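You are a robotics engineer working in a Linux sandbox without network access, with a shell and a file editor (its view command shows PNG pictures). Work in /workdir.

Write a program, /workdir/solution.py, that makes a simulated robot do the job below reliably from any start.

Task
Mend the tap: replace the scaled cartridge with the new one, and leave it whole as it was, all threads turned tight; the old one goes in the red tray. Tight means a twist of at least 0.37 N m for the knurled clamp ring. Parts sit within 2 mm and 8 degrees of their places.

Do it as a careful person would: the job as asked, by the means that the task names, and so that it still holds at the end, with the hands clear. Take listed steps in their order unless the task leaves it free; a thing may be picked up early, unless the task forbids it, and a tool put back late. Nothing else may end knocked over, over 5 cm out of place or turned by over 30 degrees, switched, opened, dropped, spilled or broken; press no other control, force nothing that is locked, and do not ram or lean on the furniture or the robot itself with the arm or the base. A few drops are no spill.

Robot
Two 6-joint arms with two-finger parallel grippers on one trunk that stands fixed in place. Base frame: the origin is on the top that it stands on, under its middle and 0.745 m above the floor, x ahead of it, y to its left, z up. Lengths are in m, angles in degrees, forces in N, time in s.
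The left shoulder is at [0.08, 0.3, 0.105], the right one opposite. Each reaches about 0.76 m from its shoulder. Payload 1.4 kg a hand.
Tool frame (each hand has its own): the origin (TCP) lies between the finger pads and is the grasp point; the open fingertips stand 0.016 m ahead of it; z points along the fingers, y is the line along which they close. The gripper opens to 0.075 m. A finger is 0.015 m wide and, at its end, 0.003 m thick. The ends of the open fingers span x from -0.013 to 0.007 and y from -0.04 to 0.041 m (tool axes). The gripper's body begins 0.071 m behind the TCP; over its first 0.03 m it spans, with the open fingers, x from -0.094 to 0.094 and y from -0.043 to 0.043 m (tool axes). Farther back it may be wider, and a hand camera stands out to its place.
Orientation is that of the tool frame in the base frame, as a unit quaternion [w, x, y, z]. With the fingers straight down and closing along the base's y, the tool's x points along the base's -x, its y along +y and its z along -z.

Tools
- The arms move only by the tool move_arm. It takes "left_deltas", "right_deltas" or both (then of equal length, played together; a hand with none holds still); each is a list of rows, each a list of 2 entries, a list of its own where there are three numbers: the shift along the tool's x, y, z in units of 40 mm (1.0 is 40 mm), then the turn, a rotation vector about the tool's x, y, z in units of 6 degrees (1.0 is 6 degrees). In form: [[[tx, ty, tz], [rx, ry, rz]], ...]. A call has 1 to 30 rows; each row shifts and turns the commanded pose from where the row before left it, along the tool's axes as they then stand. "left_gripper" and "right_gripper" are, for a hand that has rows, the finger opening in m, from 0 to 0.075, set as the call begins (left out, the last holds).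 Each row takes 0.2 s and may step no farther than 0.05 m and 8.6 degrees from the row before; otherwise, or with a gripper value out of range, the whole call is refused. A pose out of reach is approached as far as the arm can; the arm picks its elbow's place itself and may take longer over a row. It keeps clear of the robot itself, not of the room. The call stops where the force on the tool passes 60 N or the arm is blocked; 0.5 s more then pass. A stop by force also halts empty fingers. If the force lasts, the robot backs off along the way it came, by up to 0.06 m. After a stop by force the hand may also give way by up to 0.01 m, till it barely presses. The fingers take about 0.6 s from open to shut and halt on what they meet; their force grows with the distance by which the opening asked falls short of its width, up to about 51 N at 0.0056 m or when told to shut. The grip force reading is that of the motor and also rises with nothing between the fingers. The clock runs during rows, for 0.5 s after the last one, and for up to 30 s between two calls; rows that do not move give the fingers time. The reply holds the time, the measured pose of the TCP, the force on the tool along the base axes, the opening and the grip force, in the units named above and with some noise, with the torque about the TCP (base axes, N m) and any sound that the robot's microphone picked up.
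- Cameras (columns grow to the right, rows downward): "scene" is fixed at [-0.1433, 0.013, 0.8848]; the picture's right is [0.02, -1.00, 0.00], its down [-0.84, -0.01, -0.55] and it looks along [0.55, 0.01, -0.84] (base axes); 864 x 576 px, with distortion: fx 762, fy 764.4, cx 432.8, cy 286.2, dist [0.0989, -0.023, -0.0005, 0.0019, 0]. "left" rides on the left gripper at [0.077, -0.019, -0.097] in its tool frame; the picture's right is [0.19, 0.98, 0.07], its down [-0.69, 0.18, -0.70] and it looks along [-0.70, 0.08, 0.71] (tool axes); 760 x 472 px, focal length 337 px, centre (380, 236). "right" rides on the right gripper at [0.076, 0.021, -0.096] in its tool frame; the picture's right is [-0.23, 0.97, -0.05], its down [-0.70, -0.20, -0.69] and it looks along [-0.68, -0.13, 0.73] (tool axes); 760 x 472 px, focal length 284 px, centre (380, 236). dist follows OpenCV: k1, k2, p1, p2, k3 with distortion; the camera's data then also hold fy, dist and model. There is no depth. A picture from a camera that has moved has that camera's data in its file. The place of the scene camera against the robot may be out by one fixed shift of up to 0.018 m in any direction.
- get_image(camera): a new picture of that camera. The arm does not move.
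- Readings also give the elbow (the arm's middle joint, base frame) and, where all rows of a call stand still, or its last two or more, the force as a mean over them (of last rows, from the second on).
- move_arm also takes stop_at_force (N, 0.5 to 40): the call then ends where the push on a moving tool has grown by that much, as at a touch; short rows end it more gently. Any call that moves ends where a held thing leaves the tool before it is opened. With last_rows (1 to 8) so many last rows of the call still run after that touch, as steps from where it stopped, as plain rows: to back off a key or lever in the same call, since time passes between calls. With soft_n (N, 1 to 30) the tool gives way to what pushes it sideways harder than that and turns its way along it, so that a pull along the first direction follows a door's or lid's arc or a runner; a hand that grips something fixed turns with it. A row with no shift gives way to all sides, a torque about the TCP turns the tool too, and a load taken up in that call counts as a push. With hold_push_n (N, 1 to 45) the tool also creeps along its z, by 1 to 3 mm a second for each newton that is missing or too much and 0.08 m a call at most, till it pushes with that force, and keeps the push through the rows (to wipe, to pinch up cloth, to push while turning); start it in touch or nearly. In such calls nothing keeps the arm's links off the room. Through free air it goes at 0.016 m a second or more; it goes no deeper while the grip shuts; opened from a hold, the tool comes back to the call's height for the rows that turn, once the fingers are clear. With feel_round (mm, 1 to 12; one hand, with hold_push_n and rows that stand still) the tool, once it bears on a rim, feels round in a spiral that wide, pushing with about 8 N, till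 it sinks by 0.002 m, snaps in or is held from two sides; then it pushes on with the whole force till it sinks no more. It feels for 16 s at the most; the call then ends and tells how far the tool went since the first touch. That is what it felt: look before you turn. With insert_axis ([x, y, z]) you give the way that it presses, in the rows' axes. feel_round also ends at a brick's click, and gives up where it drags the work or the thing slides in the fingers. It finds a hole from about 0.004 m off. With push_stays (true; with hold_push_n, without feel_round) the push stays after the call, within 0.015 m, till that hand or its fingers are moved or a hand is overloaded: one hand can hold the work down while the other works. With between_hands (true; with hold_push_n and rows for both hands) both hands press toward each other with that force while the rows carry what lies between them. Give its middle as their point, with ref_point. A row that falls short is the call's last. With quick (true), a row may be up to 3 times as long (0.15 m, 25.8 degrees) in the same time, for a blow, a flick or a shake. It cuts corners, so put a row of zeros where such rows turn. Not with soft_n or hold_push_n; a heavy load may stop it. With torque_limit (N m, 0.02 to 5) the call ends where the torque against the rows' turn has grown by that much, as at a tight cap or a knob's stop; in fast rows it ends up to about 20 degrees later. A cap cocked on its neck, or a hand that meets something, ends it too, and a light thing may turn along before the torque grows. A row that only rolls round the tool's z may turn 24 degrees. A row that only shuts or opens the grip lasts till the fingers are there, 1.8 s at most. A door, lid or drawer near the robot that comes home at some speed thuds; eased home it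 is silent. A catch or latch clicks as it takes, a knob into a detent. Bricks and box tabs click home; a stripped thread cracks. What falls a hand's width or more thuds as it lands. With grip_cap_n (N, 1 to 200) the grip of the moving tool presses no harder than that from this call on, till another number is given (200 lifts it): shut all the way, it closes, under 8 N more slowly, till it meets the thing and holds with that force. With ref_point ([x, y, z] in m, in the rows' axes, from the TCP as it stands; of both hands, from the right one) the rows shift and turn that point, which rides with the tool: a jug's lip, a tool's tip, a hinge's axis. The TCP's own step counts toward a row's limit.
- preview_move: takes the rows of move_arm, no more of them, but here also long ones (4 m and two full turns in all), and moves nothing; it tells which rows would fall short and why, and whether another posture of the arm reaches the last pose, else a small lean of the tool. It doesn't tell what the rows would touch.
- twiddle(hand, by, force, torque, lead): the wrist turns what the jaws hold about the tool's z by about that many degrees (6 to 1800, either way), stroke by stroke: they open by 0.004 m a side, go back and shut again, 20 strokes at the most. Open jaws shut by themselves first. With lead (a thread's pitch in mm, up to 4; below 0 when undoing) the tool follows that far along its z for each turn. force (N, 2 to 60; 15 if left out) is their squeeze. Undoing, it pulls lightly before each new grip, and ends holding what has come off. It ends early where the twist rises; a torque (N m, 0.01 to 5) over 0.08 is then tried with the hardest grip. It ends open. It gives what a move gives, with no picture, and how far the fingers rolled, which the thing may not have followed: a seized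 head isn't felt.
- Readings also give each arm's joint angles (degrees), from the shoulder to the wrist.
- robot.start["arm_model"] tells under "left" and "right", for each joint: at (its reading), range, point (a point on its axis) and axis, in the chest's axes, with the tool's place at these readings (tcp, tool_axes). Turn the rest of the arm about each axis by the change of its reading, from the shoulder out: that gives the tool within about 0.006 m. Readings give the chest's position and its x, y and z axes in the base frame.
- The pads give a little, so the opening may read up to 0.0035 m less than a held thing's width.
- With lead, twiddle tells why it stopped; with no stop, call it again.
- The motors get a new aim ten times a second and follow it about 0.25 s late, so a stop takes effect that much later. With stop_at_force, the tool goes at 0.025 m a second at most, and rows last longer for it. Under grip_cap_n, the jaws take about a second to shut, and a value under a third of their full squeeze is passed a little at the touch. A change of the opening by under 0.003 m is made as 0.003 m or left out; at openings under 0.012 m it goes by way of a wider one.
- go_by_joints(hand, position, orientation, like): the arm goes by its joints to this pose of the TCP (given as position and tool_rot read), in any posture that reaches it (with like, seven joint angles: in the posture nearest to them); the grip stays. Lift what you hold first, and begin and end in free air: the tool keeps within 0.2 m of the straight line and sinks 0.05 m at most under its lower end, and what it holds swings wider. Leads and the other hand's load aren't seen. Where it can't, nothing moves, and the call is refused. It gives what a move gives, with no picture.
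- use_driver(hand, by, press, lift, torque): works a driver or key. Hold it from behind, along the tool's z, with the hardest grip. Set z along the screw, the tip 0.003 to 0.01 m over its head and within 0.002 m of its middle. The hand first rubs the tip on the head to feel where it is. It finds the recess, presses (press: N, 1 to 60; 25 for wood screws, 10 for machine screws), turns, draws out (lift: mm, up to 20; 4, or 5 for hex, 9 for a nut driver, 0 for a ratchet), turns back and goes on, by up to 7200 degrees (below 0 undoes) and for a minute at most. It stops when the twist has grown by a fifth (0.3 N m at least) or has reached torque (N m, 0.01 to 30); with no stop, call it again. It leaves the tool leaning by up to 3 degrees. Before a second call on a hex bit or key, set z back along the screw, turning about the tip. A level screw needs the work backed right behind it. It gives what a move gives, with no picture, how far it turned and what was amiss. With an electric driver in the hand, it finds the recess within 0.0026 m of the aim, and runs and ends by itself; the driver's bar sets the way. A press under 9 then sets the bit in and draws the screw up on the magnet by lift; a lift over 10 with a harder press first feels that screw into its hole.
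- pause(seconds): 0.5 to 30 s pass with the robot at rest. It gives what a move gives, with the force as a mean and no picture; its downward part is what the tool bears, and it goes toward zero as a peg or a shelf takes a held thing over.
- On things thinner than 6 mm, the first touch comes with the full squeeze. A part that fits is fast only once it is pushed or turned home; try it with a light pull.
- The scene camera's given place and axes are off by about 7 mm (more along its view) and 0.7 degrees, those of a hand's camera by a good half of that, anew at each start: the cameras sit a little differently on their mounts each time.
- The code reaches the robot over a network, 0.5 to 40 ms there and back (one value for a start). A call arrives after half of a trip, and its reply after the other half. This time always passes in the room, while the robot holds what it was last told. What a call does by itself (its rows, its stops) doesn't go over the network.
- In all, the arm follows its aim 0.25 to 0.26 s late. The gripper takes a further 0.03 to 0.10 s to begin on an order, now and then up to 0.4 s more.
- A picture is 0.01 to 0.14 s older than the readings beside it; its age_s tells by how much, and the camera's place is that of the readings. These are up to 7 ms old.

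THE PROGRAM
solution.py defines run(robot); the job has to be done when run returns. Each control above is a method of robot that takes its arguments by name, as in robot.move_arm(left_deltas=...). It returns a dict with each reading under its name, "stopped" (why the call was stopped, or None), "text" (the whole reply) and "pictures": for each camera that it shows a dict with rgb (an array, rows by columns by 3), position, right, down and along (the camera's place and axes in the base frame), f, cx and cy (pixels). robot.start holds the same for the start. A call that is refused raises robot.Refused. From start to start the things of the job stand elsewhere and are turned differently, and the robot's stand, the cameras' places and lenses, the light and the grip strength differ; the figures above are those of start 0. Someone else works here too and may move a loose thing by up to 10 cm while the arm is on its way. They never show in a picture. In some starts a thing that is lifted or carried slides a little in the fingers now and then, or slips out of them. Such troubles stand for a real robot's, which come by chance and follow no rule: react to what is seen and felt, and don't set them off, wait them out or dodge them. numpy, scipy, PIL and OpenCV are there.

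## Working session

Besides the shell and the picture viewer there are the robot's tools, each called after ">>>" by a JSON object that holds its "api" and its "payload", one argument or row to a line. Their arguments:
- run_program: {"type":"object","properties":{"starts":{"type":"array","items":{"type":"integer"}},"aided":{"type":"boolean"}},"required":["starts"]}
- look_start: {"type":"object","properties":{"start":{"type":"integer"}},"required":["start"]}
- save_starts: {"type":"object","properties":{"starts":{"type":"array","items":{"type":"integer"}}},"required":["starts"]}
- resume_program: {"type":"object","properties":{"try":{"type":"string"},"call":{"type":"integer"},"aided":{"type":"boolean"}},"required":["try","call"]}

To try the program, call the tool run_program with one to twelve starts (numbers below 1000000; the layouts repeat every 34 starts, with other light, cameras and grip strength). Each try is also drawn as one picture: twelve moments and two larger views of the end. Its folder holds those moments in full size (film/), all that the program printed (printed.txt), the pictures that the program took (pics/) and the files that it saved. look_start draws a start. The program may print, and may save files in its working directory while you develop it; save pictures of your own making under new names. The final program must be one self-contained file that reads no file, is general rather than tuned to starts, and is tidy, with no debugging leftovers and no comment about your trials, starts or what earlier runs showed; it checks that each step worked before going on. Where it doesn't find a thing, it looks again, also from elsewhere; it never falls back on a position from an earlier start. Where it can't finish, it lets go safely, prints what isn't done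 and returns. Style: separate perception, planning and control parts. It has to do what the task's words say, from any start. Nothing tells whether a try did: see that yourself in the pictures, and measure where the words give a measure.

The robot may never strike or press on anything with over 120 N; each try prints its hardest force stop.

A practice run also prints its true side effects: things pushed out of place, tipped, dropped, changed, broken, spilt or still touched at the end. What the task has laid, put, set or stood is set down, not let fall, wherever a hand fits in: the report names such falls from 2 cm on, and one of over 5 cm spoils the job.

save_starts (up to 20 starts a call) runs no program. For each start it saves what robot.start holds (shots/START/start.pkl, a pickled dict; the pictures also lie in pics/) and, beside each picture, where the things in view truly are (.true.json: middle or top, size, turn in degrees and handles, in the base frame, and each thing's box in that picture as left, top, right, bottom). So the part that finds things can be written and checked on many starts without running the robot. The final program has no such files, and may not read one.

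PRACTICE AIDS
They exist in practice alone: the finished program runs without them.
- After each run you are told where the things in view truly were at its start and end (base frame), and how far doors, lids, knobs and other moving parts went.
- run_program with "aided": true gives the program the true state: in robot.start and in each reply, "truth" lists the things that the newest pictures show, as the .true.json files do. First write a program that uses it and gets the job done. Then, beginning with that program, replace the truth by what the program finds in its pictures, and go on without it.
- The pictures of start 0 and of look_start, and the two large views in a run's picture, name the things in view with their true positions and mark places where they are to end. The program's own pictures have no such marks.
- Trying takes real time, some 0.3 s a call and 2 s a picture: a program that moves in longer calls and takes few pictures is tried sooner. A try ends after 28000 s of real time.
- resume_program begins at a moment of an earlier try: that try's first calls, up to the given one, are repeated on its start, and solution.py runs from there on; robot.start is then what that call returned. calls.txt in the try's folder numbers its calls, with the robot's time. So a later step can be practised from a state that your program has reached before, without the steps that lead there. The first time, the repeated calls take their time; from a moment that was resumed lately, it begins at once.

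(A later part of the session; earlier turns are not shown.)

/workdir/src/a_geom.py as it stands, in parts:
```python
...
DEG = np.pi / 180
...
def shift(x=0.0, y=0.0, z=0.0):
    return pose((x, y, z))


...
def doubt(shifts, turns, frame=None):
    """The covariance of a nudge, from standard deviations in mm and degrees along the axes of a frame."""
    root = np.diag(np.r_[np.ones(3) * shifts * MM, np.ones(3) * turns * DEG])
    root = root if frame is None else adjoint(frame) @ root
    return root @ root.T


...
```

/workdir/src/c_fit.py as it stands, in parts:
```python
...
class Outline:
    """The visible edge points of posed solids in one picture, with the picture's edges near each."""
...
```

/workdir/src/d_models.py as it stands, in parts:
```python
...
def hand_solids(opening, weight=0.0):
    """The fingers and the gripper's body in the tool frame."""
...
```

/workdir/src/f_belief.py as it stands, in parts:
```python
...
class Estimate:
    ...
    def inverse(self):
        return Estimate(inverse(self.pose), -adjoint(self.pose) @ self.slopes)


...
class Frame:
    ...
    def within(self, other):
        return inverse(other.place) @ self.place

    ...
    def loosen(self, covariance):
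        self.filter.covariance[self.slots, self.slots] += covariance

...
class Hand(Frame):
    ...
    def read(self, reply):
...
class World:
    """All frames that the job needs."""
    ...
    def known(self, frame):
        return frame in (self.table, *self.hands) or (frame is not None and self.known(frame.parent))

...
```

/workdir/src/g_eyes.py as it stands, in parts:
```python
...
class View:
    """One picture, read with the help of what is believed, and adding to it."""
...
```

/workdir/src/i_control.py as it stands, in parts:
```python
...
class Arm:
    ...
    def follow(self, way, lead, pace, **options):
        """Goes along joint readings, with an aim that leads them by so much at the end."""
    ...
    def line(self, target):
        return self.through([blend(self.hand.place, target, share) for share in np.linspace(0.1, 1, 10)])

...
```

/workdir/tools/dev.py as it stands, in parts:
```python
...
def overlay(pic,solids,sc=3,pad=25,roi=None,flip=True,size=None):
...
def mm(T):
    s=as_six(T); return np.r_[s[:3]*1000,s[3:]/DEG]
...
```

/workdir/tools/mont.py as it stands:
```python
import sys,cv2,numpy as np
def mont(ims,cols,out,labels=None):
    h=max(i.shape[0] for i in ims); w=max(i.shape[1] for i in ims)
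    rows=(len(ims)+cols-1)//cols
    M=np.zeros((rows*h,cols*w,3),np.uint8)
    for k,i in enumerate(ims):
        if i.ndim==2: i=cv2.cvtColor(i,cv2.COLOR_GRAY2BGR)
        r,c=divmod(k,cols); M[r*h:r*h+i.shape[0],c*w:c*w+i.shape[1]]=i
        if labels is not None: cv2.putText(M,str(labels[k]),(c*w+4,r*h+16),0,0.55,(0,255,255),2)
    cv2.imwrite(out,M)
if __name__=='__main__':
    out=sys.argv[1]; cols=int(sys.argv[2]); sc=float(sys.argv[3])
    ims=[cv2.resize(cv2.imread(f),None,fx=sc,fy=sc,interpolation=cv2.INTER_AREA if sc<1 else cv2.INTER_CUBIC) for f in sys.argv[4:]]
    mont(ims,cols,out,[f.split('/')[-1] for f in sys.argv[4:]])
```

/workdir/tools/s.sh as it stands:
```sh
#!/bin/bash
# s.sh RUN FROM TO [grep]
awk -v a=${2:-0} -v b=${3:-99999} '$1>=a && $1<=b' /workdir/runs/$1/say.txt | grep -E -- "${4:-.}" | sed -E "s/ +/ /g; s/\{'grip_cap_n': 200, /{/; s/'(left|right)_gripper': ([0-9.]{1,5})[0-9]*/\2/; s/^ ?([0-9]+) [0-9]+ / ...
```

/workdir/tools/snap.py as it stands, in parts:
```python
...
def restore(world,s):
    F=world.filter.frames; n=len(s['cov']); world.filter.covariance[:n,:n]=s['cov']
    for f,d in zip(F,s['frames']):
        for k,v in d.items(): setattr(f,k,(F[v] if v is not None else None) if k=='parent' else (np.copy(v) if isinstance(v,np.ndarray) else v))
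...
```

>>> {"api": "run_program", "payload": {
  "starts": [0,2,3,5],
  "aided": true
}}

```text
start 0: the program ran to its end; ended at 213 s after 144 calls; force stops 0; side effects: none; picture: runs/018_start0/film.png
truly, at the start (base frame, m): spare basin mixer middle [0.307, 0.074, 0.055], turned -125.0 degrees; new cartridge middle [0.359, 0.284, 0.033], turned -17.0 degrees; dome cover middle [0.333, 0.056, 0.115], turned -125.0 degrees; mixer lever middle [0.306, 0.075, 0.152], turned -125.0 degrees; lever plug middle [0.333, 0.056, 0.162], turned -125.0 degrees; red tray top [0.148, -0.054, -0.001], turned -131.0 degrees; grey spares tray middle [0.431, 0.299, 0.001], turned -123.0 degrees; orange t-shirt middle [0.337, -0.19, 0.017], its own corners (two of the hem, then the upper outer ends) [[0.39, -0.205, -0.002], [0.33, -0.192, -0.004], [0.352, -0.121, -0.004], [0.296, -0.306, -0.004]], the middle of its top edge [0.279, -0.187, -0.003], 22% lying open; mixer leaflet middle [0.59, 0.073, 0.127], turned -128.0 degrees; red tray middle [0.148, -0.054, 0.009], turned -131.0 degrees
truly, at the end (base frame, m): spare basin mixer middle [0.307, 0.074, 0.055], turned -125.0 degrees; new cartridge middle [0.359, 0.285, 0.033], turned -17.0 degrees; knurled clamp ring middle [0.5, 0.307, 0.007], turned -67.0 degrees; dome cover middle [0.439, 0.264, 0.015], turned -80.0 degrees; mixer lever middle [0.379, 0.35, 0.016], turned -59.0 degrees; lever plug middle [0.407, 0.367, 0.025], turned -59.0 degrees; scaled cartridge middle [0.156, -0.059, 0.033], turned 159.0 degrees; red tray top [0.148, -0.054, -0.001], turned -131.0 degrees; grey spares tray middle [0.431, 0.3, 0.001], turned -123.0 degrees; orange t-shirt middle [0.346, -0.198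, 0.016], its own corners (two of the hem, then the upper outer ends) [[0.398, -0.218, -0.003], [0.335, -0.195, -0.004], [0.372, -0.122, -0.004], [0.293, -0.311, -0.004]], the middle of its top edge [0.285, -0.186, -0.002], 23% lying open; mixer leaflet middle [0.597, 0.081, 0.127], turned -129.0 degrees; red tray middle [0.148, -0.054, 0.009], turned -131.0 degrees
Stopped: the fingers did not get hold of the new cartridge
Not done: fit the new cartridge; screw the clamp ring tight; put on the dome; put on the lever

start 2: the program ran to its end; ended at 541 s after 390 calls; force stops 0; side effects: none; picture: runs/018_start2/film.png
truly, at the start (base frame, m): spare basin mixer middle [0.334, 0.132, 0.051], turned -115.0 degrees; new cartridge middle [0.219, 0.317, 0.029], turned -60.0 degrees; dome cover middle [0.363, 0.118, 0.111], turned -115.0 degrees; mixer lever middle [0.333, 0.133, 0.148], turned -115.0 degrees; lever plug middle [0.363, 0.118, 0.158], turned -115.0 degrees; mixer leaflet middle [0.544, 0.254, 0.123], turned -84.0 degrees; grey spares tray middle [0.271, 0.372, -0.003], turned -77.0 degrees; red tray middle [0.316, -0.099, 0.005], turned -74.0 degrees; orange t-shirt middle [0.534, -0.066, 0.013], its own corners (two of the hem, then the upper outer ends) [[0.583, -0.041, -0.006], [0.53, -0.072, -0.008], [0.498, -0.006, -0.008], [0.583, -0.179, -0.008]], the middle of its top edge [0.49, -0.103, -0.007], 22% lying open
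truly, at the end (base frame, m): spare basin mixer middle [0.334, 0.133, 0.051], turned -115.0 degrees; new cartridge middle [0.361, 0.121, 0.111], turned -118.0 degrees; knurled clamp ring middle [0.363, 0.119, 0.11], turned 74.0 degrees; dome cover middle [0.365, 0.125, 0.129], turned -147.0 degrees; mixer lever middle [0.287, 0.392, 0.012], turned -78.0 degrees; lever plug middle [0.319, 0.399, 0.021], turned -78.0 degrees; scaled cartridge middle [0.315, -0.096, 0.029], turned -139.0 degrees; red tray top [0.316, -0.099, -0.005], turned -74.0 degrees; grey spares tray middle [0.271, 0.372, -0.003], turned -77.0 degrees; mixer leaflet middle [0.544, 0.254, 0.123], turned -84.0 degrees; red tray middle [0.316, -0.099, 0.005], turned -74.0 degrees; orange t-shirt middle [0.534, -0.066, 0.013], its own corners (two of the hem, then the upper outer ends) [[0.583, -0.041, -0.006], [0.53, -0.072, -0.008], [0.498, -0.006, -0.008], [0.583, -0.179, -0.008]], the middle of its top edge [0.49, -0.103, -0.007], 22% lying open
Stopped: the dome does not sit in its place
Not done: put on the dome; put on the lever

start 3: the program ran to its end; ended at 470 s after 336 calls; force stops 0; side effects: none; picture: runs/018_start3/film.png
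truly, at the start (base frame, m): spare basin mixer middle [0.36, 0.126, 0.053], turned -84.0 degrees; new cartridge middle [0.24, 0.309, 0.031], turned -108.0 degrees; dome cover middle [0.392, 0.129, 0.114], turned -84.0 degrees; mixer lever middle [0.359, 0.126, 0.15], turned -84.0 degrees; lever plug middle [0.392, 0.129, 0.16], turned -84.0 degrees; red tray top [0.342, -0.089, -0.003], turned -94.0 degrees; grey spares tray middle [0.301, 0.375, -0.001], turned -87.0 degrees; mixer leaflet middle [0.589, 0.242, 0.126], turned -90.0 degrees; red tray middle [0.342, -0.089, 0.007], turned -94.0 degrees; orange t-shirt middle [0.559, -0.079, 0.015], its own corners (two of the hem, then the upper outer ends) [[0.61, -0.057, -0.004], [0.555, -0.085, -0.005], [0.528, -0.016, -0.006], [0.6, -0.195, -0.005]], the middle of its top edge [0.513, -0.113, -0.005], 22% lying open
truly, at the end (base frame, m): spare basin mixer middle [0.36, 0.126, 0.053], turned -84.0 degrees; new cartridge middle [0.39, 0.129, 0.113], turned -83.0 degrees; knurled clamp ring middle [0.392, 0.129, 0.111], turned -131.0 degrees; dome cover middle [0.358, 0.34, 0.014], turned -101.0 degrees; mixer lever middle [0.309, 0.392, 0.014], turned -61.0 degrees; lever plug middle [0.338, 0.408, 0.024], turned -61.0 degrees; scaled cartridge middle [0.338, -0.086, 0.031], turned -141.0 degrees; red tray top [0.342, -0.089, -0.003], turned -94.0 degrees; grey spares tray middle [0.302, 0.379, -0.001], turned -87.0 degrees; mixer leaflet middle [0.589, 0.242, 0.126], turned -90.0 degrees; red tray middle [0.342, -0.089, 0.007], turned -94.0 degrees; orange t-shirt middle [0.559, -0.079, 0.015], its own corners (two of the hem, then the upper outer ends) [[0.61, -0.057, -0.004], [0.555, -0.085, -0.005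], [0.528, -0.016, -0.006], [0.6, -0.195, -0.005]], the middle of its top edge [0.513, -0.113, -0.005], 22% lying open
Stopped: the clamp ring does not sit in its place
Not done: screw the clamp ring tight; put on the dome; put on the lever

start 5: the program ran to its end; ended at 217 s after 148 calls; force stops 0; side effects: none; picture: runs/018_start5/film.png
truly, at the start (base frame, m): spare basin mixer middle [0.219, 0.19, 0.054], turned -95.0 degrees; new cartridge middle [0.185, 0.355, 0.032], turned -102.0 degrees; dome cover middle [0.251, 0.187, 0.115], turned -95.0 degrees; mixer lever middle [0.218, 0.19, 0.151], turned -95.0 degrees; lever plug middle [0.251, 0.187, 0.161], turned -95.0 degrees; red tray top [0.315, -0.016, -0.002], turned -78.0 degrees; mixer leaflet middle [0.526, 0.36, 0.127], turned -89.0 degrees; grey spares tray middle [0.27, 0.4, 0.0], turned -85.0 degrees; red tray middle [0.315, -0.016, 0.008], turned -78.0 degrees; orange t-shirt middle [0.543, 0.004, 0.016], its own corners (two of the hem, then the upper outer ends) [[0.591, 0.031, -0.003], [0.54, -0.002, -0.004], [0.506, 0.063, -0.005], [0.596, -0.107, -0.004]], the middle of its top edge [0.501, -0.034, -0.004], 22% lying open
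truly, at the end (base frame, m): spare basin mixer middle [0.219, 0.19, 0.054], turned -95.0 degrees; new cartridge middle [0.187, 0.362, 0.032], turned -102.0 degrees; knurled clamp ring middle [0.304, 0.462, 0.006], turned -36.0 degrees; dome cover middle [0.211, 0.442, 0.015], turned 22.0 degrees; mixer lever middle [0.288, 0.403, 0.015], turned -79.0 degrees; lever plug middle [0.321, 0.409, 0.025], turned -79.0 degrees; grey spares tray middle [0.272, 0.407, 0.0], turned -85.0 degrees; mixer leaflet middle [0.526, 0.36, 0.127], turned -89.0 degrees
Stopped: the fingers did not get hold of the new cartridge
Not done: fit the new cartridge; screw the clamp ring tight; put on the dome; put on the lever
```

```bash
cd /workdir; tools/s.sh 018_start0 0 8 'cartridge'; tools/s.sh 018_start0 134 150; echo; tools/s.sh 018_start5 0 8 'cartridge'; tools/s.sh 018_start5 135 150
```

```text
0 >spot new cartridge _ _ 1
0 search scene new cartridge 0.60 [364 304 -4 0 0 -16]
0 see s new cartridge 0.60/0.60 n363 d[2.7 1.3 -2.7 -0.1 0 -0.4] err[7 20 -3 1]
3 >seek new cartridge _ 0.15
3 >spot new cartridge _ _ 0.15
4 search scene new cartridge 0.59 [360 304 -0 0 0 -16]
4 see s new cartridge 0.59/0.59 n363 d[3.4 2.8 -2.1 -0.1 0 -0.4] err[3 20 1 1]
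6 see l new cartridge 0.56/0.56 n325 d[-5.0 -2.4 -5.5 -0.7 -0.3 2.0] err[-7 9 -5 2]
8 see r new cartridge 0.54/0.55 n262 d[3.8 1.7 -4.1 -0.3 -0.2 -0.6] err[-9 11 -5 2]
134 see l old cartridge 0.49/0.49 n358 d[-2.0 0.7 2.9 0.7 0.3 0.4] err[-12 1 -4 1]
134 >attempt put_on new cartridge 32
134 >put_on new cartridge 32
134 >fetch new cartridge
134 >find_key new cartridge
135 l 17 {0.075} [342.0 307.1 119.4] w75.0 g0 F [2 -1 2] Tz-0.08 
136 see l new cartridge 0.60/0.60 n327 d[-3.9 1.0 -2.1 0.3 0.4 -0.1] err[-14 7 -4 1]
136 key 344 51.3 next 28.0 true 343
136 >grasp left new cartridge _
137 l 11 {0.075} [356.9 262.0 114.0] w75.0 g0 F [-1 1 -3] Tz-0.03 
138 see l new cartridge 0.56/0.56 n358 d[-3.0 1.7 -2.1 0.4 0.6 -0.2] err[-14 7 -5 1]
139 l 4 {0.033} [364.7 288.2 83.4] w33.1 g0 F [0 -0 0] Tz0.00 
140 see l new cartridge 0.55/0.55 n355 d[-2.1 1.2 -0.2 0.3 0.3 -0.1] err[-14 7 -4 1]
141 l 2 [364.6 288.0 67.7] w33.1 g0 F [1 0 1] Tz0.02 
141 >close_on left new cartridge
142 l 1 {0.0} [364.5 287.9 67.3] w21.1 g51 F [-2 1 2] Tz0.01 
143 l 1 {0.028} [364.5 288.5 67.3] w28.1 g0 F [-0 -0 -0] Tz0.03 
143 !! TROUBLE Trouble the fingers did not get hold of the new cartridge
143 >withdraw
143 >clear_view
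143 >stop_helping
144 l 9 [310.5 385.9 208.5] w28.1 g0 F [2 -1 3] Tz-0.01 
144 END cpu 27

0 >spot new cartridge _ _ 1
0 search scene new cartridge 0.55 [208 367 -5 -0 -0 -114]
0 see s new cartridge 0.55/0.55 n350 d[-8.1 0.7 -5.0 0.2 -0.2 1.3] err[23 19 -3 -10]
3 >seek new cartridge _ 0.15
3 >spot new cartridge _ _ 0.15
4 search scene new cartridge 0.54 [208 371 -1 -0 -0 -115]
4 see s new cartridge 0.54/0.54 n350 d[-2.6 -0.8 -3.5 0.1 -0.1 1.0] err[21 18 1 -12]
6 see l new cartridge None n0 d[0.0 0 0.0 0 0 0.0] err[15 9 2 -12]
8 see r new cartridge 0.63/0.64 n341 d[-0.3 0.5 -4.2 0.6 -0.4 6.3] err[15 6 3 -6]
135 l 3 [307.7 9.5 103.9] w28.1 g0 F [2 -2 1] Tz-0.03 
136 see l old cartridge 0.47/0.47 n357 d[0 -0.4 0.9 0.5 -0.1 -0.7] err[12 -4 2 1]
136 >attempt put_on new cartridge 32
136 >put_on new cartridge 32
136 >fetch new cartridge
136 >find_key new cartridge
137 l 14 {0.075} [182.4 373.5 111.5] w74.6 g0 F [2 1 1] Tz-0.01 
138 see l new cartridge 0.48/0.48 n341 d[-0.8 -1.2 -0.9 -0.2 0.1 4.3] err[12 -0 1 -2]
138 key 256 30.7 next 19.3 true 258
139 l 14 {0.075} [206.0 371.2 110.7] w74.6 g0 F [3 1 1] Tz0.00 
140 see l new cartridge 0.51/0.51 n358 d[-0.9 0.6 -0.6 0 0.1 1.6] err[13 0 1 -0]
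140 key 260 27.6 next 20.9 true 258
140 >grasp left new cartridge _
141 l 22 {0.075} [184.2 340.7 108.3] w74.6 g0 F [1 1 1] Tz-0.06 
142 see l new cartridge 0.55/0.55 n324 d[-3.0 -0.1 -0.5 -0.2 0.5 -3.9] err[13 1 1 -2]
143 l 4 {0.033} [188.5 365.6 73.8] w33.8 g0 F [0 -1 1] Tz0.03 
144 see l new cartridge 0.51/0.50 n333 d[-1.4 -0.2 0.6 -0.1 0.2 0.3] err[13 1 1 -2]
145 l 2 [186.9 364.6 60.1] w33.8 g0 F [1 -0 1] Tz-0.01 
145 >close_on left new cartridge
146 l 1 {0.0} [187.3 364.5 60.2] w21.1 g56 F [0 0 1] Tz0.01 
147 l 1 {0.028} [187.4 364.6 60.2] w28.1 g0 F [0 0 1] Tz0.00 
147 !! TROUBLE Trouble the fingers did not get hold of the new cartridge
147 >withdraw
147 >clear_view
147 >stop_helping
148 l 9 [285.0 385.0 193.3] w28.1 g0 F [-3 -1 -2] Tz0.07 
148 END cpu 27
```

```bash
cd /workdir && n=$(grep screw_on_ring runs/018_start3/say.txt | awk '{print $1}'); tools/s.sh 018_start3 $n 400 'clamp ring|22 .*g9|twist|!!|##|l [12] .*g5' | cut -c1-130
```

```text
254 see l clamp ring 0.74/0.74 n158 d[-0.1 -0.1 -0.4 0.2 0 -0.0] ontap[0.4 0.1 2.8 -0.2 0.1 -0.0] TRUE[0 0 4 0 0 -47]
265 see l clamp ring 0.63/0.63 n156 d[0.3 -0.1 0.3 -0.1 -0.1 -0.0] ontap[0.1 0 2.9 -0.1 -0.1 0.0] TRUE[0 0 4 0 0 -47]
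272 see l clamp ring 0.60/0.60 n156 d[0.4 -0.2 0.4 -0.1 -0.1 -0.1] ontap[0.1 0 2.2 -0.1 -0.1 0.0] TRUE[0 0 3 0 0 155]
280 see l clamp ring 0.64/0.64 n156 d[0.4 -0.2 0.4 -0.1 -0.1 -0.1] ontap[0.1 0 1.5 -0.1 -0.1 0.0] TRUE[0 0 3 0 0 -4]
288 see l clamp ring 0.64/0.64 n158 d[0.3 -0.2 0.4 -0.1 -0.2 -0.0] ontap[0.1 0 0.8 -0.1 -0.2 0.0] TRUE[0 0 2 -0 -0 -163]
296 see l clamp ring 0.63/0.64 n157 d[0.4 -0.1 0.4 -0.1 -0.2 -0.1] ontap[0.1 0 0.2 -0.1 -0.2 0.0] TRUE[0 0 1 0 0 38]
303 see l clamp ring 0.67/0.67 n154 d[0.3 -0.1 -0.1 0 -0.1 -0.0] ontap[0.1 0 -0.3 0 -0.2 -0.0] TRUE[0 0 1 -0 -0 -122]
312 see l clamp ring 0.65/0.65 n157 d[0.1 -0.1 -0.8 0 -0.2 -0.0] ontap[0.0 0 -0.8 -0.1 -0.2 -0.0] TRUE[0 0 0 0 0 79]
321 see l clamp ring 0.73/0.73 n157 d[0.0 0 -0.7 0 0.1 -0.0] ontap[0.0 -0.1 -1.2 -0.1 -0.2 0.0] TRUE[0 0 -1 0 0 -47]
323 l 1 {0.0} [395.5 128.6 123.6] w49.2 g55 F [1 1 2] Tz-0.02 
324 l 1 [395.3 128.4 123.5] w49.2 g55 F [2 -2 2] Tz0.20 
324 bear {'twist': -0.4} miss [0.2 -0.3 0.8 -0.2 0 -0.3] 
325 l 1 [395.3 128.4 123.6] w49.3 g55 F [2 1 2] Tz0.40 
325 bear {'twist': -0.6} miss [0.2 -0.3 0.9 -0.2 -0.1 -0.2] 
326 l 1 [395.3 128.4 123.3] w49.3 g55 F [1 2 3] Tz0.42 
326 bear {'twist': -0.65} miss [0.2 -0.3 0.6 -0.1 -0.1 -0.2] 
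327 l 1 [395.5 128.6 123.4] w49.3 g55 F [-3 4 1] Tz-0.03 
327 >let_go_on_tap clamp ring
331 see r clamp ring 0.54/0.55 n109 d[-0.7 -0.2 -1.6 0.1 -0.2 -0.0] ontap[-0.4 -0.3 -2.7 -0.1 -0.3 0.0] TRUE[0 0 -1 0 0 -47]
332 see l clamp ring 0.76/0.76 n158 d[0.4 -0.2 1.3 -0.2 0.2 -0.1] ontap[-0.1 -0.1 -2.3 -0.3 -0.2 0.0] TRUE[0 0 -1 0 0 -47]
332 >confirm_seated clamp ring
332 !! TROUBLE Trouble the clamp ring does not sit in its place
```

```bash
cd /workdir && cat >> tools/dev.py <<'E'
exec(open('/workdir/tools/snap.py').read())
def stream(path):
    out=[]
    with open(path,'rb') as f:
        while True:
            try: out.append(pickle.load(f))
            except (EOFError,pickle.UnpicklingError): return out
class Run:
    def __init__(s,name):
        L=stream(f'/workdir/runs/{name}/looks.pkl'); s.start=L[0]; s.looks={l['call']:l for l in L[1:]}; s.w=World(s.start); s.name=name
    def data(s,call):
        l=s.looks[call]; return dict(l['pic'],rgb=cv2.imdecode(l['pic']['png'],1))
    def view(s,call):
        l=s.looks[call]; restore(s.w,l['state']); return View(s.w,l['cam'],s.data(call))
    def show(s,call,follow=(),size=520,things=None,hand=True,roi=None,raw=False):
        v=s.view(call); w=s.w
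        for n in follow: v.follow(getattr(w,n))
        fb=inverse(v.camera.place); th=[getattr(w,n) for n in things] if things else [t for t in w.things if w.known(t)]
        so=[(x,fb@t.place) for t in th for x in t.model.solids]
        if roi is None and things:
            px=Outline(v.picture,so).pixels
            if len(px): c=(px.min(0)+px.max(0))/2; h=(px.max(0)-px.min(0)).max()/2+30; roi=[int(x) for x in (*np.maximum(c-h,0),*np.minimum(c+h,[v.picture.width,v.picture.height]))]
        if hand and v.camera.parent: so+=[(x,fb@v.camera.parent.place) for x in hand_solids(v.camera.parent.opening,1.0)]
        if roi is None: roi=(0,0,v.picture.width,v.picture.height)
        if raw: so=[(so[0][0],shift(z=-1))]
        return overlay(v.picture,so,roi=roi,size=size,flip=v.camera.parent is not None)
E
cat > /tmp/a.py <<'E'
exec(open('/workdir/tools/dev.py').read())
ims=[]
for n,cs in (('018_start0',(138,140)),('018_start5',(142,144))):
    r=Run(n)
    for c in cs: ims.append(r.show(c,['new'],things=['new'],size=480))
mont(ims,4,'/workdir/view/a.png')
E
export OMP_NUM_THREADS=1 OPENBLAS_NUM_THREADS=1; python3 /tmp/a.py
```

```text
(no output)
```

View /workdir/view/a.png

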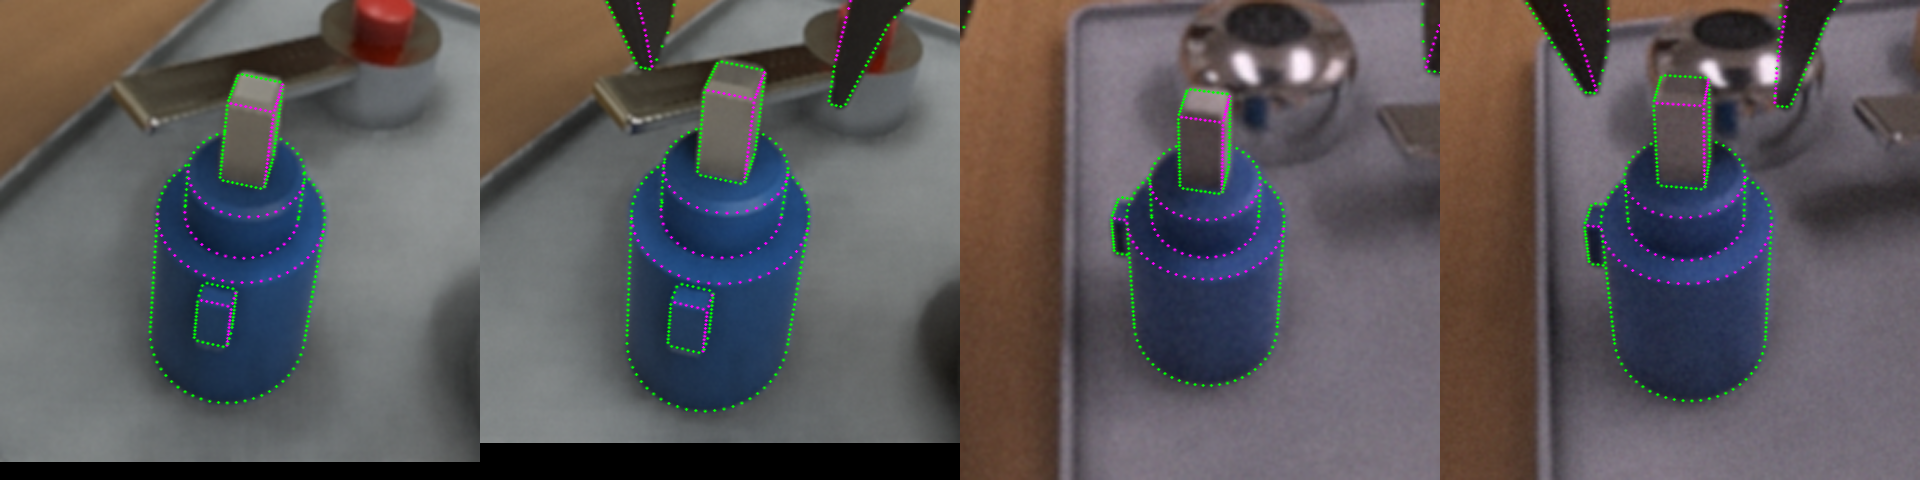

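```bash
cd /workdir && cat > /tmp/a.py <<'E'
exec(open('/workdir/tools/dev.py').read())
for n,cs in (('018_start0',(136,138,140)),('018_start5',(140,142,144)),('017_start4',(189,191))):
    r=Run(n)
    for c in cs:
        v=r.view(c); w=r.w; v.follow(w.new); A=w.new.within(w.left); w.new.loosen(doubt(10,3)); v.follow(w.new); B=w.new.within(w.left)
        print(n,c,inverse(A)[:3,3]*1000,inverse(B)[:3,3]*1000, 'cam',mm(inverse(World(r.start).left.camera.pose)@w.left.camera.pose))
E
python3 /tmp/a.py; n=$(grep "attempt put_on dome" runs/018_start2/say.txt | awk '{print $1}'); tools/s.sh 018_start2 $((n-12)) 500 | grep -v "see . tap" | cut -c1-175
```

```text
018_start0 136 [-24.6   13.05 113.12] [-23.74  14.01 113.16] cam [-0.07  3.67 -3.54  0.86 -0.07  0.24]
018_start0 138 [  0.47 -24.12 113.6 ] [  0.21 -22.6  114.06] cam [-0.09  3.72 -3.54  0.89 -0.06  0.25]
018_start0 140 [ 0.83  0.89 82.11] [ 0.71  1.85 82.01] cam [-0.11  3.75 -3.53  0.9  -0.05  0.25]
018_start5 140 [-12.    15.   114.86] [-12.41  14.37 115.52] cam [ 1.53  0.95 -0.68  0.63 -0.3   0.18]
018_start5 142 [ 24.83   1.23 114.95] [ 24.43   1.18 115.79] cam [ 1.53  1.01 -0.69  0.66 -0.3   0.19]
018_start5 144 [-2.37  0.28 80.24] [-2.34 -0.4  80.42] cam [ 1.53  1.02 -0.7   0.66 -0.3   0.18]
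017_start4 189 [  0.23 -23.41 112.75] [ -0.58 -23.09 112.57] cam [ 0.41 -0.06  5.12  0.11 -0.24 -0.12]
017_start4 191 [-2.3   1.73 83.95] [-2.91  2.01 83.7 ] cam [ 0.42 -0.05  5.13  0.12 -0.24 -0.12]
341 l 1 [366.4 119.4 118.9] w49.2 g50 F [-1 3 -0] Tz0.02 
341 bear {'twist': -0.65} miss [0.4 -0.9 0 -0.2 -0.2 -3.1] 
342 l 1 [366.4 119.2 119.0] w49.2 g50 F [1 0 1] Tz0.07 
342 bear {'twist': -0.65} miss [0.4 -0.9 0.1 0 -0.1 -3.1] 
343 l 1 [366.3 118.9 119.0] w49.2 g50 F [4 0 2] Tz0.04 
343 bear {'twist': -0.65} miss [0.3 -1.0 0.1 -0.1 -0.1 -3.1] 
344 l 1 [366.3 118.8 119.0] w49.2 g50 F [3 -0 2] Tz0.05 
344 bear {'twist': -0.65} miss [0.4 -1.0 0.2 -0.2 -0.3 -3.0] 
345 l 1 [366.1 118.4 118.9] w49.2 g50 F [1 2 2] Tz0.06 
345 bear {'twist': -0.65} miss [0.2 -1.2 0.1 -0.2 -0.3 -3.0] 
346 l 1 [366.1 118.3 118.8] w49.2 g50 F [1 1 1] Tz0.05 
346 bear {'twist': -0.65} miss [0.2 -1.1 0 -0.3 -0.2 -3.2] 
347 l 1 [366.1 118.3 118.7] w49.2 g50 F [0 2 2] Tz0.02 
347 bear {'twist': -0.65} miss [0.3 -1.0 -0.1 -0.2 -0.3 -2.9] 
348 l 1 [366.1 118.3 118.8] w49.2 g50 F [-0 0 1] Tz-0.02 
348 >let_go_on_tap clamp ring
349 l 1 {0.069} [366.3 118.6 118.8] w69.2 g0 F [-1 -0 0] Tz-0.05 
350 l 3 [367.4 118.8 139.7] w69.2 g0 F [-1 2 -2] Tz0.01 
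351 l 3 {0.075} [350.7 135.6 153.4] w75.0 g0 F [1 -1 2] Tz0.05 
352 see r clamp ring 0.63/0.63 n87 d[-0.1 0 -0.2 0.1 -0.2 -0.0] ontap[0.0 -0.1 -0.7 0.1 -0.4 -0.0] TRUE[0 0 -0 -0 -0 -171]
353 see l clamp ring 0.71/0.71 n160 d[-0.2 0 0.3 -0.2 0.1 0.0] ontap[-0.1 0 -0.7 -0.1 -0.2 -0.0] TRUE[0 0 -0 -0 -0 -171]
353 >confirm_seated clamp ring
353 >attempt put_on dome 16
353 >put_on dome 16
353 >fetch dome
353 >grasp left dome _
354 l 8 {0.075} [297.8 363.4 61.0] w75.0 g0 F [-0 0 1] Tz0.03 
355 see l dome 0.56/0.57 n159 d[-0.8 -0.6 -0.4 -0.1 -0.1 0.0] err[7 -3 2 0]
356 l 4 {0.075} [306.1 338.9 30.3] w75.0 g0 F [0 0 1] Tz-0.03 
357 see l dome 0.52/0.52 n170 d[-0.4 0.9 0.7 -0.1 0.1 -0.2] err[7 -3 2 -0]
358 l 2 [306.5 334.9 14.9] w75.0 g0 F [0 1 2] Tz-0.02 
359 l 1 [307.5 335.7 14.6] w75.0 g0 F [-0 -2 1] Tz-0.01 
359 >close_on left dome
360 l 1 {0.0} [307.4 335.1 14.2] w55.0 g50 F [0 0 2] Tz0.01 
361 l 3 [307.1 334.5 38.0] w55.0 g50 F [-2 0 -3] Tz-0.02 
361 >watch_tap
361 >stop_helping
362 r 4 [356.0 80.5 33.7] w0.0 g39 F [1 -0 -1] Tz-0.02 
363 r 5 [352.8 42.5 76.8] w0.0 g38 F [4 2 -0] Tz-0.02 
364 r 11 {0.075} [322.8 38.6 231.6] w75.0 g0 F [1 2 2] Tz0.02 
364 >line_up dome 5.76
365 l 11 [365.4 115.4 176.8] w55.0 g50 F [2 0 0] Tz-0.07 
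366 see r dome 0.68/0.68 n89 d[0.9 0 0.7 -0.4 -0.3 -0.1] held[9.9 0 17.4 0.1 22.9 0.0] ontap[4.5 0.5 64.2 -0.5 -0.4 0.0] TRUE[4 1 63 0 0 -30]
367 see l dome 0.52/0.53 n162 d[-0.1 0.5 0.2 0.6 0 0.0] held[10.4 -0.1 17.4 0.3 22.9 0.1] ontap[4.7 1.5 64.6 -0.1 -0.5 0.0] TRUE[4 2 63 0 0 -30]
368 l 1 [365.2 117.8 171.0] w55.0 g50 F [2 -2 1] Tz0.03 
369 l 3 [365.1 120.9 138.9] w55.0 g50 F [2 -1 2] Tz0.03 
370 l 1 [365.0 120.4 138.6] w55.0 g50 F [1 -0 1] Tz0.05 
371 l 1 [365.4 120.6 138.9] w55.0 g50 F [-2 0 -2] Tz0.01 
372 l 1 [366.3 119.8 139.4] w55.0 g50 F [-2 0 -1] Tz-0.05 
373 see r dome 0.61/0.61 n85 d[2.2 1.0 0.7 0.1 -0.1 -0.3] held[10.4 -0.1 17.4 0.3 22.9 0.1] ontap[2.1 0.5 27.3 0.3 -0.1 -0.0] TRUE[0 0 26 0 0 -30]
374 see l dome 0.59/0.60 n161 d[0 0 0 -0.1 0 -0.0] held[10.4 -0.1 17.4 0.3 22.9 0.1] ontap[0.9 0.2 26.1 -0.1 -0.1 0.0] TRUE[0 0 26 0 0 -30]
375 l 1 [366.6 120.1 139.7] w55.0 g49 F [5 -3 2] Tz-0.04 
376 l 1 [367.2 121.5 138.5] w55.0 g50 F [1 -2 -0] Tz0.04 
377 l 1 [366.5 121.4 138.5] w55.0 g50 F [1 1 -1] Tz-0.05 
377 >push_home dome 16
378 l 4 [366.6 121.1 136.6] w55.0 g50 F [1 -1 3] Tz-0.04 
378 bear {} miss [0.0 -0.2 6.1 -0.5 -0.8 0.1] ontap[-0.7 0.2 23.4 0.7 0.2 0.0]
379 l 3 [366.5 121.1 136.1] w55.0 g49 F [1 -0 8] Tz-0.02 
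379 bear {'up': -3.0} miss [-0.1 -0.2 5.5 -0.3 -0.6 -0.0] ontap[-0.7 0.1 22.8 0.5 0.3 0.0]
380 l 3 [367.1 122.4 135.9] w55.0 g50 F [-2 1 10] Tz-0.07 
380 bear {'up': -7.0} miss [0.5 1.1 5.8 -0.5 -0.8 0.1] ontap[-2.2 0.1 22.7 0.7 0.2 -0.0]
381 l 3 [366.4 121.4 135.6] w55.0 g50 F [-1 1 14] Tz-0.05 
381 bear {'up': -11.0} miss [-0.2 0.1 5.6 -0.5 -0.7 -0.1] ontap[-1.0 -0.1 22.4 0.6 0.2 -0.0]
382 l 3 [366.3 121.4 135.2] w55.0 g51 F [0 2 21] Tz-0.04 
382 bear {'up': -15.0} miss [-0.2 0.2 5.5 -0.4 -0.8 -0.0] ontap[-1.0 -0.2 22.0 0.6 0.4 0.0]
383 l 3 [366.8 121.6 136.7] w55.0 g49 F [-3 1 -1] Tz0.01 
383 >let_go_on_tap dome
384 l 1 {0.075} [366.6 121.1 136.7] w75.0 g0 F [-1 0 -1] Tz-0.04 
385 l 3 [366.8 120.6 160.6] w75.0 g0 F [-2 2 -2] Tz-0.02 
386 l 3 {0.075} [346.6 133.9 175.5] w75.0 g0 F [1 -1 1] Tz0.03 
387 see r dome 0.33/0.59 n172 d[1.2 0.9 -4.9 9.2 -15.1 0.0] ontap[0 0.5 18.5 1.3 -17.4 0.0] TRUE[-6 -1 6 0 0 -32]
388 see l dome 0.69/0.69 n172 d[-0.7 -0.7 0 0.4 0.1 -0.6] ontap[-0.7 0.5 18.0 1.7 -17.4 -0.0] TRUE[-6 -1 6 0 0 -32]
388 >confirm_seated dome
388 !! TROUBLE Trouble the dome does not sit in its place
388 >withdraw
388 >clear_view
388 >stop_helping
389 r 12 [308.2 -381.1 201.8] w75.0 g0 F [3 0 3] Tz-0.06 
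390 l 9 [288.4 390.1 197.6] w75.0 g0 F [-2 -1 -2] Tz-0.04 
390 END cpu 53
```

```bash
cd /workdir && for s in 2 3; do n=$(grep screw_on_ring runs/018_start$s/say.txt | awk '{print $1}'); tools/s.sh 018_start$s $n 400 | grep -A1 -E ' 22 .*w(49|50)' | grep -v '^--' | paste - - | cut -c1-150; done;  n=$(grep "push_home new" runs/018_start2/say.txt | awk '{print $1}'); tools/s.sh 018_start2 $((n-4)) $((n+18)) 'bear|cartridge|##' | cut -c1-175;  n=$(grep "push_home new" runs/018_start3/say.txt | awk '{print $1}'); tools/s.sh 018_start3 $((n-4)) $((n+12)) 'bear|cartridge|##' | cut -c1-175
```

```text
283 l 22 [363.7 117.0 119.1] w50.6 g10 F [-0 0 2] Tz0.00 	283 bear {'up': -2.0} miss [0.7 0.2 -0.4 0.1 -0.1 0.5] 
290 l 22 [362.1 117.7 114.2] w50.4 g8 F [-4 2 -1] Tz0.04 	290 bear {'up': -2.0} miss [-0.6 1.0 -5.1 0.5 0.6 0.5] 
297 l 22 [363.3 117.7 118.4] w49.2 g10 F [0 -1 -1] Tz0.09 	297 bear {'up': -2.0} miss [0.7 1.0 -1.6 0.2 0.1 0.4] 
304 l 22 [362.9 117.0 118.0] w49.9 g10 F [3 -1 2] Tz0.05 	304 bear {'up': -2.0} miss [-0.4 -0.3 -2.1 0.1 0.4 0.7] 
312 l 22 [362.8 117.2 117.5] w49.0 g10 F [1 -0 2] Tz0.04 	312 bear {'up': -2.0} miss [0.0 0 -2.2 0.1 0.1 0.5] 
319 l 22 [363.3 118.4 118.9] w49.9 g10 F [2 -0 0] Tz0.08 	319 bear {'up': -2.0} miss [0.7 1.6 -0.5 0 -0.1 0.8] 
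328 l 22 [363.1 118.2 117.7] w49.0 g6 F [-2 1 0] Tz0.05 	328 bear {'up': -2.0} miss [0.5 1.5 -1.7 0.4 0.4 0.6] 
181 see r new cartridge 0.67/0.68 n285 d[-1.1 0.2 0.2 0 0.1 -0.1] held[25.2 -0.5 61.3 0.2 14.9 0.0] ontap[-0.1 0.5 38.1 0.1 0 0.0] TRUE[-0 1 37 0 0 0]
182 see l new cartridge 0.61/0.61 n335 d[0.0 0 0 0.1 0 0.0] held[25.2 -0.6 61.2 0.2 14.8 0.0] ontap[-0.2 0.6 37.9 0.2 -0.1 0.1] TRUE[-0 1 37 0 0 0]
184 >push_home new cartridge 32
185 bear {} miss [0.3 0 2.7 -0.2 -0.2 -0.0] ontap[-0.2 0.6 31.4 0.2 -0.1 0.3]
186 bear {'up': -3.0} miss [-0.4 0.3 3.8 -0.3 -0.5 0.0] ontap[-0.3 0.3 29.1 0.5 0 0.3]
187 bear {'up': -7.0} miss [-0.4 0.1 2.3 -0.2 -0.4 -0.1] ontap[-0.1 0.3 25.4 0.4 0 0.2]
188 bear {'up': -7.0} miss [0.0 0 1.6 -0.1 -0.2 0.0] ontap[-0.2 0.3 21.0 0.1 -0.1 0.3]
189 bear {'up': -7.0} miss [-0.5 0.2 4.3 -0.2 -0.4 0.0] ontap[-0.2 0.1 19.3 0.4 0 0.3]
190 bear {'up': -11.0} miss [0.5 -0.1 -5.8 0.3 0.6 0.1] ontap[-0.3 -0.1 7.5 -0.7 0.1 0.3]
191 bear {'up': -11.0} miss [0.4 0 -2.3 0.1 0.3 -0.1] ontap[-0.5 0.1 -0.8 -0.4 0 0.2]
192 bear {'up': -11.0} miss [0.4 0 -0.9 0.1 0.1 -0.1] ontap[-0.5 0.3 -0.9 -0.2 0 0.2]
193 bear {'up': -15.0} miss [0.1 0.1 -1.3 0.1 0 -0.1] ontap[-0.5 0.1 -1.3 -0.1 0.1 0.2]
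194 bear {'up': -19.0} miss [-0.1 0.2 -1.6 0.1 0 -0.1] ontap[-0.5 -0.1 -1.6 -0.1 0.1 0.2]
195 bear {'up': -23.0} miss [0.1 0.7 -2.0 0.1 0.2 -0.1] ontap[-1.0 -0.3 -2.0 -0.2 0.1 0.2]
196 bear {'up': -27.0} miss [-1.0 0.6 -3.7 0.4 0.4 -0.0] ontap[-0.7 -1.7 -3.6 -0.6 0.2 0.2]
197 bear {'up': -31.0} miss [-0.7 1.5 -6.9 0.6 0.9 0.1] ontap[-1.5 -2.2 -6.8 -1.1 0.2 0.3]
198 bear {'up': -31.0} miss [-1.0 0.8 -7.4 0.6 0.9 -0.0] ontap[-0.8 -2.2 -7.3 -1.1 0.2 0.2]
199 >let_go_on_tap new cartridge
190 see r new cartridge 0.57/0.57 n322 d[0 0 0 -0.1 0 -0.0] held[33.8 0.6 58.1 -0.6 24.1 -0.1] ontap[-0.4 -0.3 38.0 0 0 -0.1] TRUE[1 -1 38 0 0 0]
191 see l new cartridge 0.62/0.62 n341 d[0.1 0 0 0.1 0 -0.0] held[33.8 0.6 58.0 -0.5 24.1 -0.1] ontap[0 -0.4 37.9 0.1 -0.1 -0.1] TRUE[1 -1 38 0 0 0]
194 >push_home new cartridge 32
195 bear {} miss [0.6 1.0 1.5 0.1 -0.2 0.4] ontap[0.1 0.7 30.4 0.2 0 0.4]
196 bear {'up': -3.0} miss [0.3 0 2.0 0.1 -0.2 0.0] ontap[0.9 0.3 26.4 0.2 0.1 0.0]
197 bear {'up': -3.0} miss [1.0 1.5 2.5 0.1 -0.2 0.1] ontap[-0.5 1.2 22.9 0.2 0 0.1]
198 bear {'up': -3.0} miss [0.6 0.7 2.6 0.2 -0.2 0.0] ontap[0.2 0.7 19.5 0.2 0.1 0.0]
199 bear {'up': -3.0} miss [0.3 0.2 2.5 0.2 -0.2 -0.1] ontap[0.7 0.3 16.0 0.2 0.1 -0.1]
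200 bear {'up': -3.0} miss [0.9 1.2 2.0 0.1 -0.2 0.1] ontap[-0.2 1.1 12.0 0.2 0 0.1]
201 bear {'up': -3.0} miss [1.0 1.0 1.6 0.2 -0.1 0.0] ontap[0 1.1 7.6 0.1 0.1 0.0]
202 bear {'up': -3.0} miss [0.8 0.7 1.0 0.2 -0.1 -0.0] ontap[0.2 0.9 2.7 0.1 0.1 0.0]
203 bear {'up': -3.0} miss [0.7 0.4 1.1 0.2 0 -0.0] ontap[0.5 0.6 1.1 0 0.1 -0.0]
204 bear {'up': -7.0} miss [0.7 0.7 -0.8 0.3 0.1 0.1] ontap[0.1 0.5 -0.8 -0.1 0.2 0.1]
205 bear {'up': -11.0} miss [0.2 0.4 -1.1 0.2 -0.1 -0.1] ontap[0.4 0.2 -1.1 0.1 0.1 -0.1]
206 bear {'up': -15.0} miss [0.3 0.3 -1.7 0.3 0.1 0.0] ontap[0.3 0 -1.7 -0.1 0.2 0.0]
```

```bash
cd /workdir && cat > /tmp/a.py <<'E'
exec(open('/workdir/tools/dev.py').read())
M=[dict(m,run=n) for n in ('0','2','3','5') for m in stream(f'/workdir/runs/018_start{n}/moves.pkl') if m['side']=='left' and 'move' in m['by']]
print(len(M))
ims=[]
for j in range(6):
    im=np.full((300,600,3),255,np.uint8); cv2.line(im,(0,150),(600,150),(200,200,200)); cv2.line(im,(300,0),(300,300),(200,200,200))
    for y in (-.5,-.25,.25,.5): cv2.line(im,(0,int(150-y*200)),(600,int(150-y*200)),(230,230,230))
    for x in (-2,-1,1,2): cv2.line(im,(int(300+x*100),0),(int(300+x*100),300),(230,230,230))
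    for m in M:
        a=m['aims'][-1]; x=(a-m['q0'])[j]/DEG; y=(a-m['q'])[j]/DEG
        x=np.sign(x)*min(abs(x),2+np.log10(max(abs(x)/2,1))/2)
        col={'0':(255,0,0),'2':(0,160,0),'3':(0,0,255),'5':(200,0,200)}[m['run']]
        cv2.circle(im,(int(300+x*100),int(150-y*200)),2,col,-1 if len(m['aims'])<=4 else 1)
    ims.append(im)
mont(ims,3,'/workdir/view/a.png')
E
python3 /tmp/a.py
```

```text
358
```

View /workdir/view/a.png

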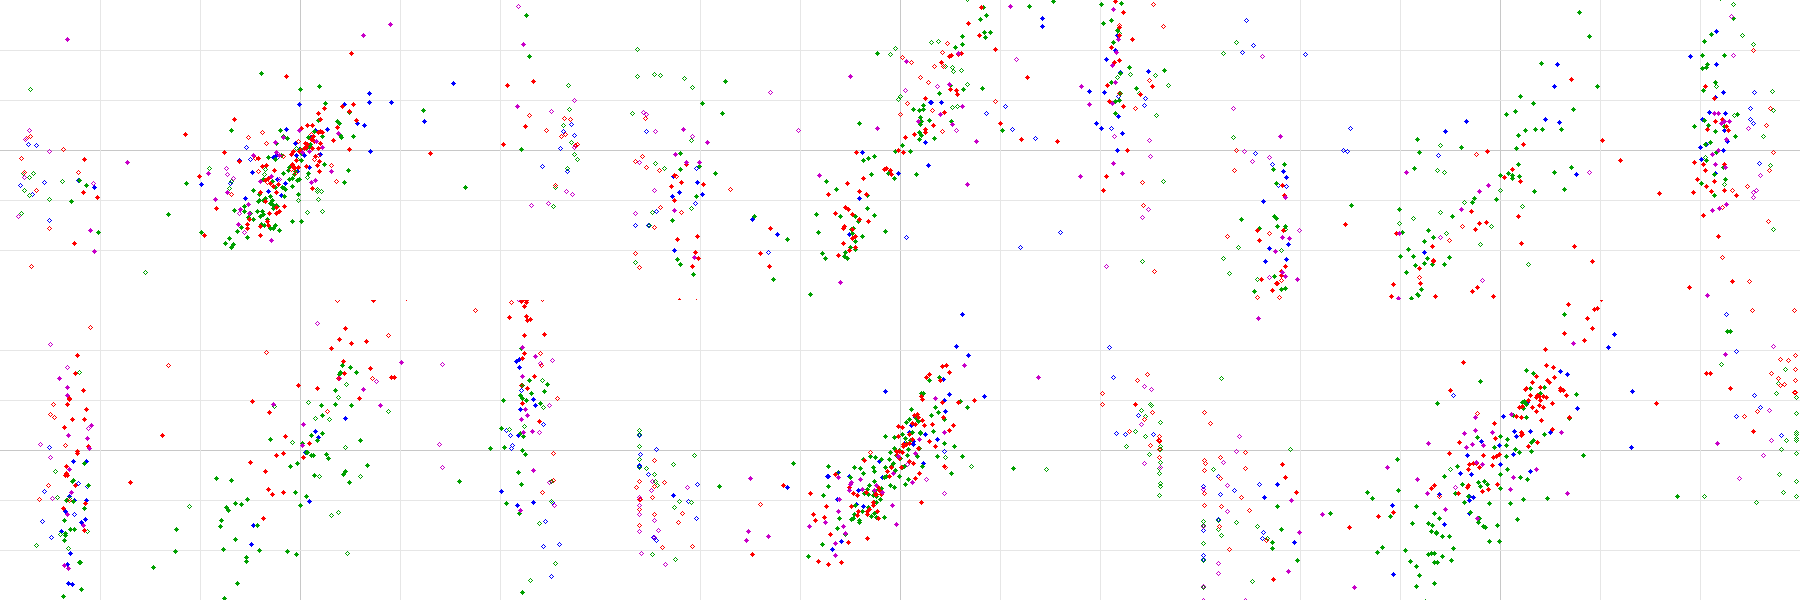

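```bash
cd /workdir && cat > /tmp/a.py <<'E'
exec(open('/workdir/tools/dev.py').read())
r=Run('018_start2')
Q=np.array([l['state']['frames'][3]['joints'] for c,l in r.looks.items() if 170<c<250])/DEG
print('idle right joints sd',Q.std(0),len(Q))
M=[m for m in stream('/workdir/runs/018_start2/moves.pkl') if m['side']=='left']
for m in M:
    if 365<=m['call']<=377 or 341<=m['call']<=345: print(m['call'],'daim',(m['aims'][-1]-m['aim0'])/DEG,'dq',(m['q']-m['q0'])/DEG,'res',(m['aims'][-1]-m['q'])/DEG)
E
python3 /tmp/a.py
```

```text
idle right joints sd [ 4.81  3.16 11.15 13.88  8.32 17.69] 20
341 daim [-0.    0.45 -0.49  0.32 -0.99 -2.77] dq [-0.08  0.09 -0.11  0.06 -1.03 -3.03] res [ 0.21  0.71 -0.31 -0.04  0.42 -0.62]
342 daim [-0.01 -0.02  0.03 -0.08 -0.65 -2.96] dq [ 0.08  0.18 -0.26  0.24 -0.66 -2.94] res [ 0.13  0.52 -0.02 -0.37  0.44 -0.64]
343 daim [-0.01 -0.48  0.55 -0.03 -1.07 -3.03] dq [-0.04 -0.02  0.02 -0.01 -1.   -3.05] res [ 0.16  0.05  0.51 -0.39  0.37 -0.62]
344 daim [-0.01  0.01 -0.01  0.02 -0.87 -3.02] dq [-0.01 -0.19  0.25 -0.22 -0.81 -2.93] res [ 0.16  0.25  0.25 -0.15  0.31 -0.72]
345 daim [-0.01  0.5  -0.57  0.07 -0.84 -2.94] dq [ 0.02  0.01  0.    0.07 -0.85 -2.83] res [ 0.13  0.74 -0.31 -0.15  0.32 -0.82]
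365 daim [ 43.94  12.23 -43.56  11.94  20.34  77.5 ] dq [ 44.1   11.82 -43.42  12.08  19.94  77.89] res [-0.09  0.28  0.06 -1.   -0.02 -0.12]
368 daim [-0.53 -1.12  2.41 -1.28  0.23 -0.6 ] dq [-0.22 -0.52  1.93 -1.35  0.12 -0.35] res [-0.41 -0.32  0.54 -0.93  0.08 -0.37]
369 daim [-0.15 -1.13  8.74 -7.71  0.1  -0.19] dq [-0.27 -1.12  8.62 -7.41  0.21 -0.42] res [-0.28 -0.33  0.66 -1.23 -0.03 -0.13]
370 daim [ 0.03 -0.07  0.05 -0.24 -0.22  0.37] dq [ 0.03 -0.54  0.8  -0.88 -0.1   0.02] res [-0.28  0.13 -0.09 -0.59 -0.16  0.21]
371 daim [ 0.01  0.73 -0.84  0.73  0.24  0.05] dq [-0.02  0.19 -0.32  0.27  0.11  0.1 ] res [-0.25  0.67 -0.61 -0.13 -0.03  0.16]
372 daim [ 0.02  0.14 -0.23  0.15 -0.23 -0.01] dq [ 0.05  0.16 -0.27 -0.01  0.06  0.15] res [-0.28  0.65 -0.58  0.03 -0.32  0.  ]
375 daim [-0.09 -0.63  0.78 -0.66  0.08 -0.42] dq [-0.12  0.   -0.06  0.04 -0.2  -0.34] res [-0.25  0.02  0.27 -0.67 -0.04 -0.08]
376 daim [ 0.02 -0.07  0.15 -0.09  0.34  0.39] dq [-0.27 -0.04  0.32 -0.26 -0.05  0.  ] res [ 0.03 -0.01  0.1  -0.5   0.35  0.31]
377 daim [ 0.38 -0.05 -0.58  0.5   0.17  0.09] dq [ 0.35  0.09 -0.15  0.28  0.64  0.12] res [ 0.06 -0.14 -0.33 -0.28 -0.12  0.28]
```

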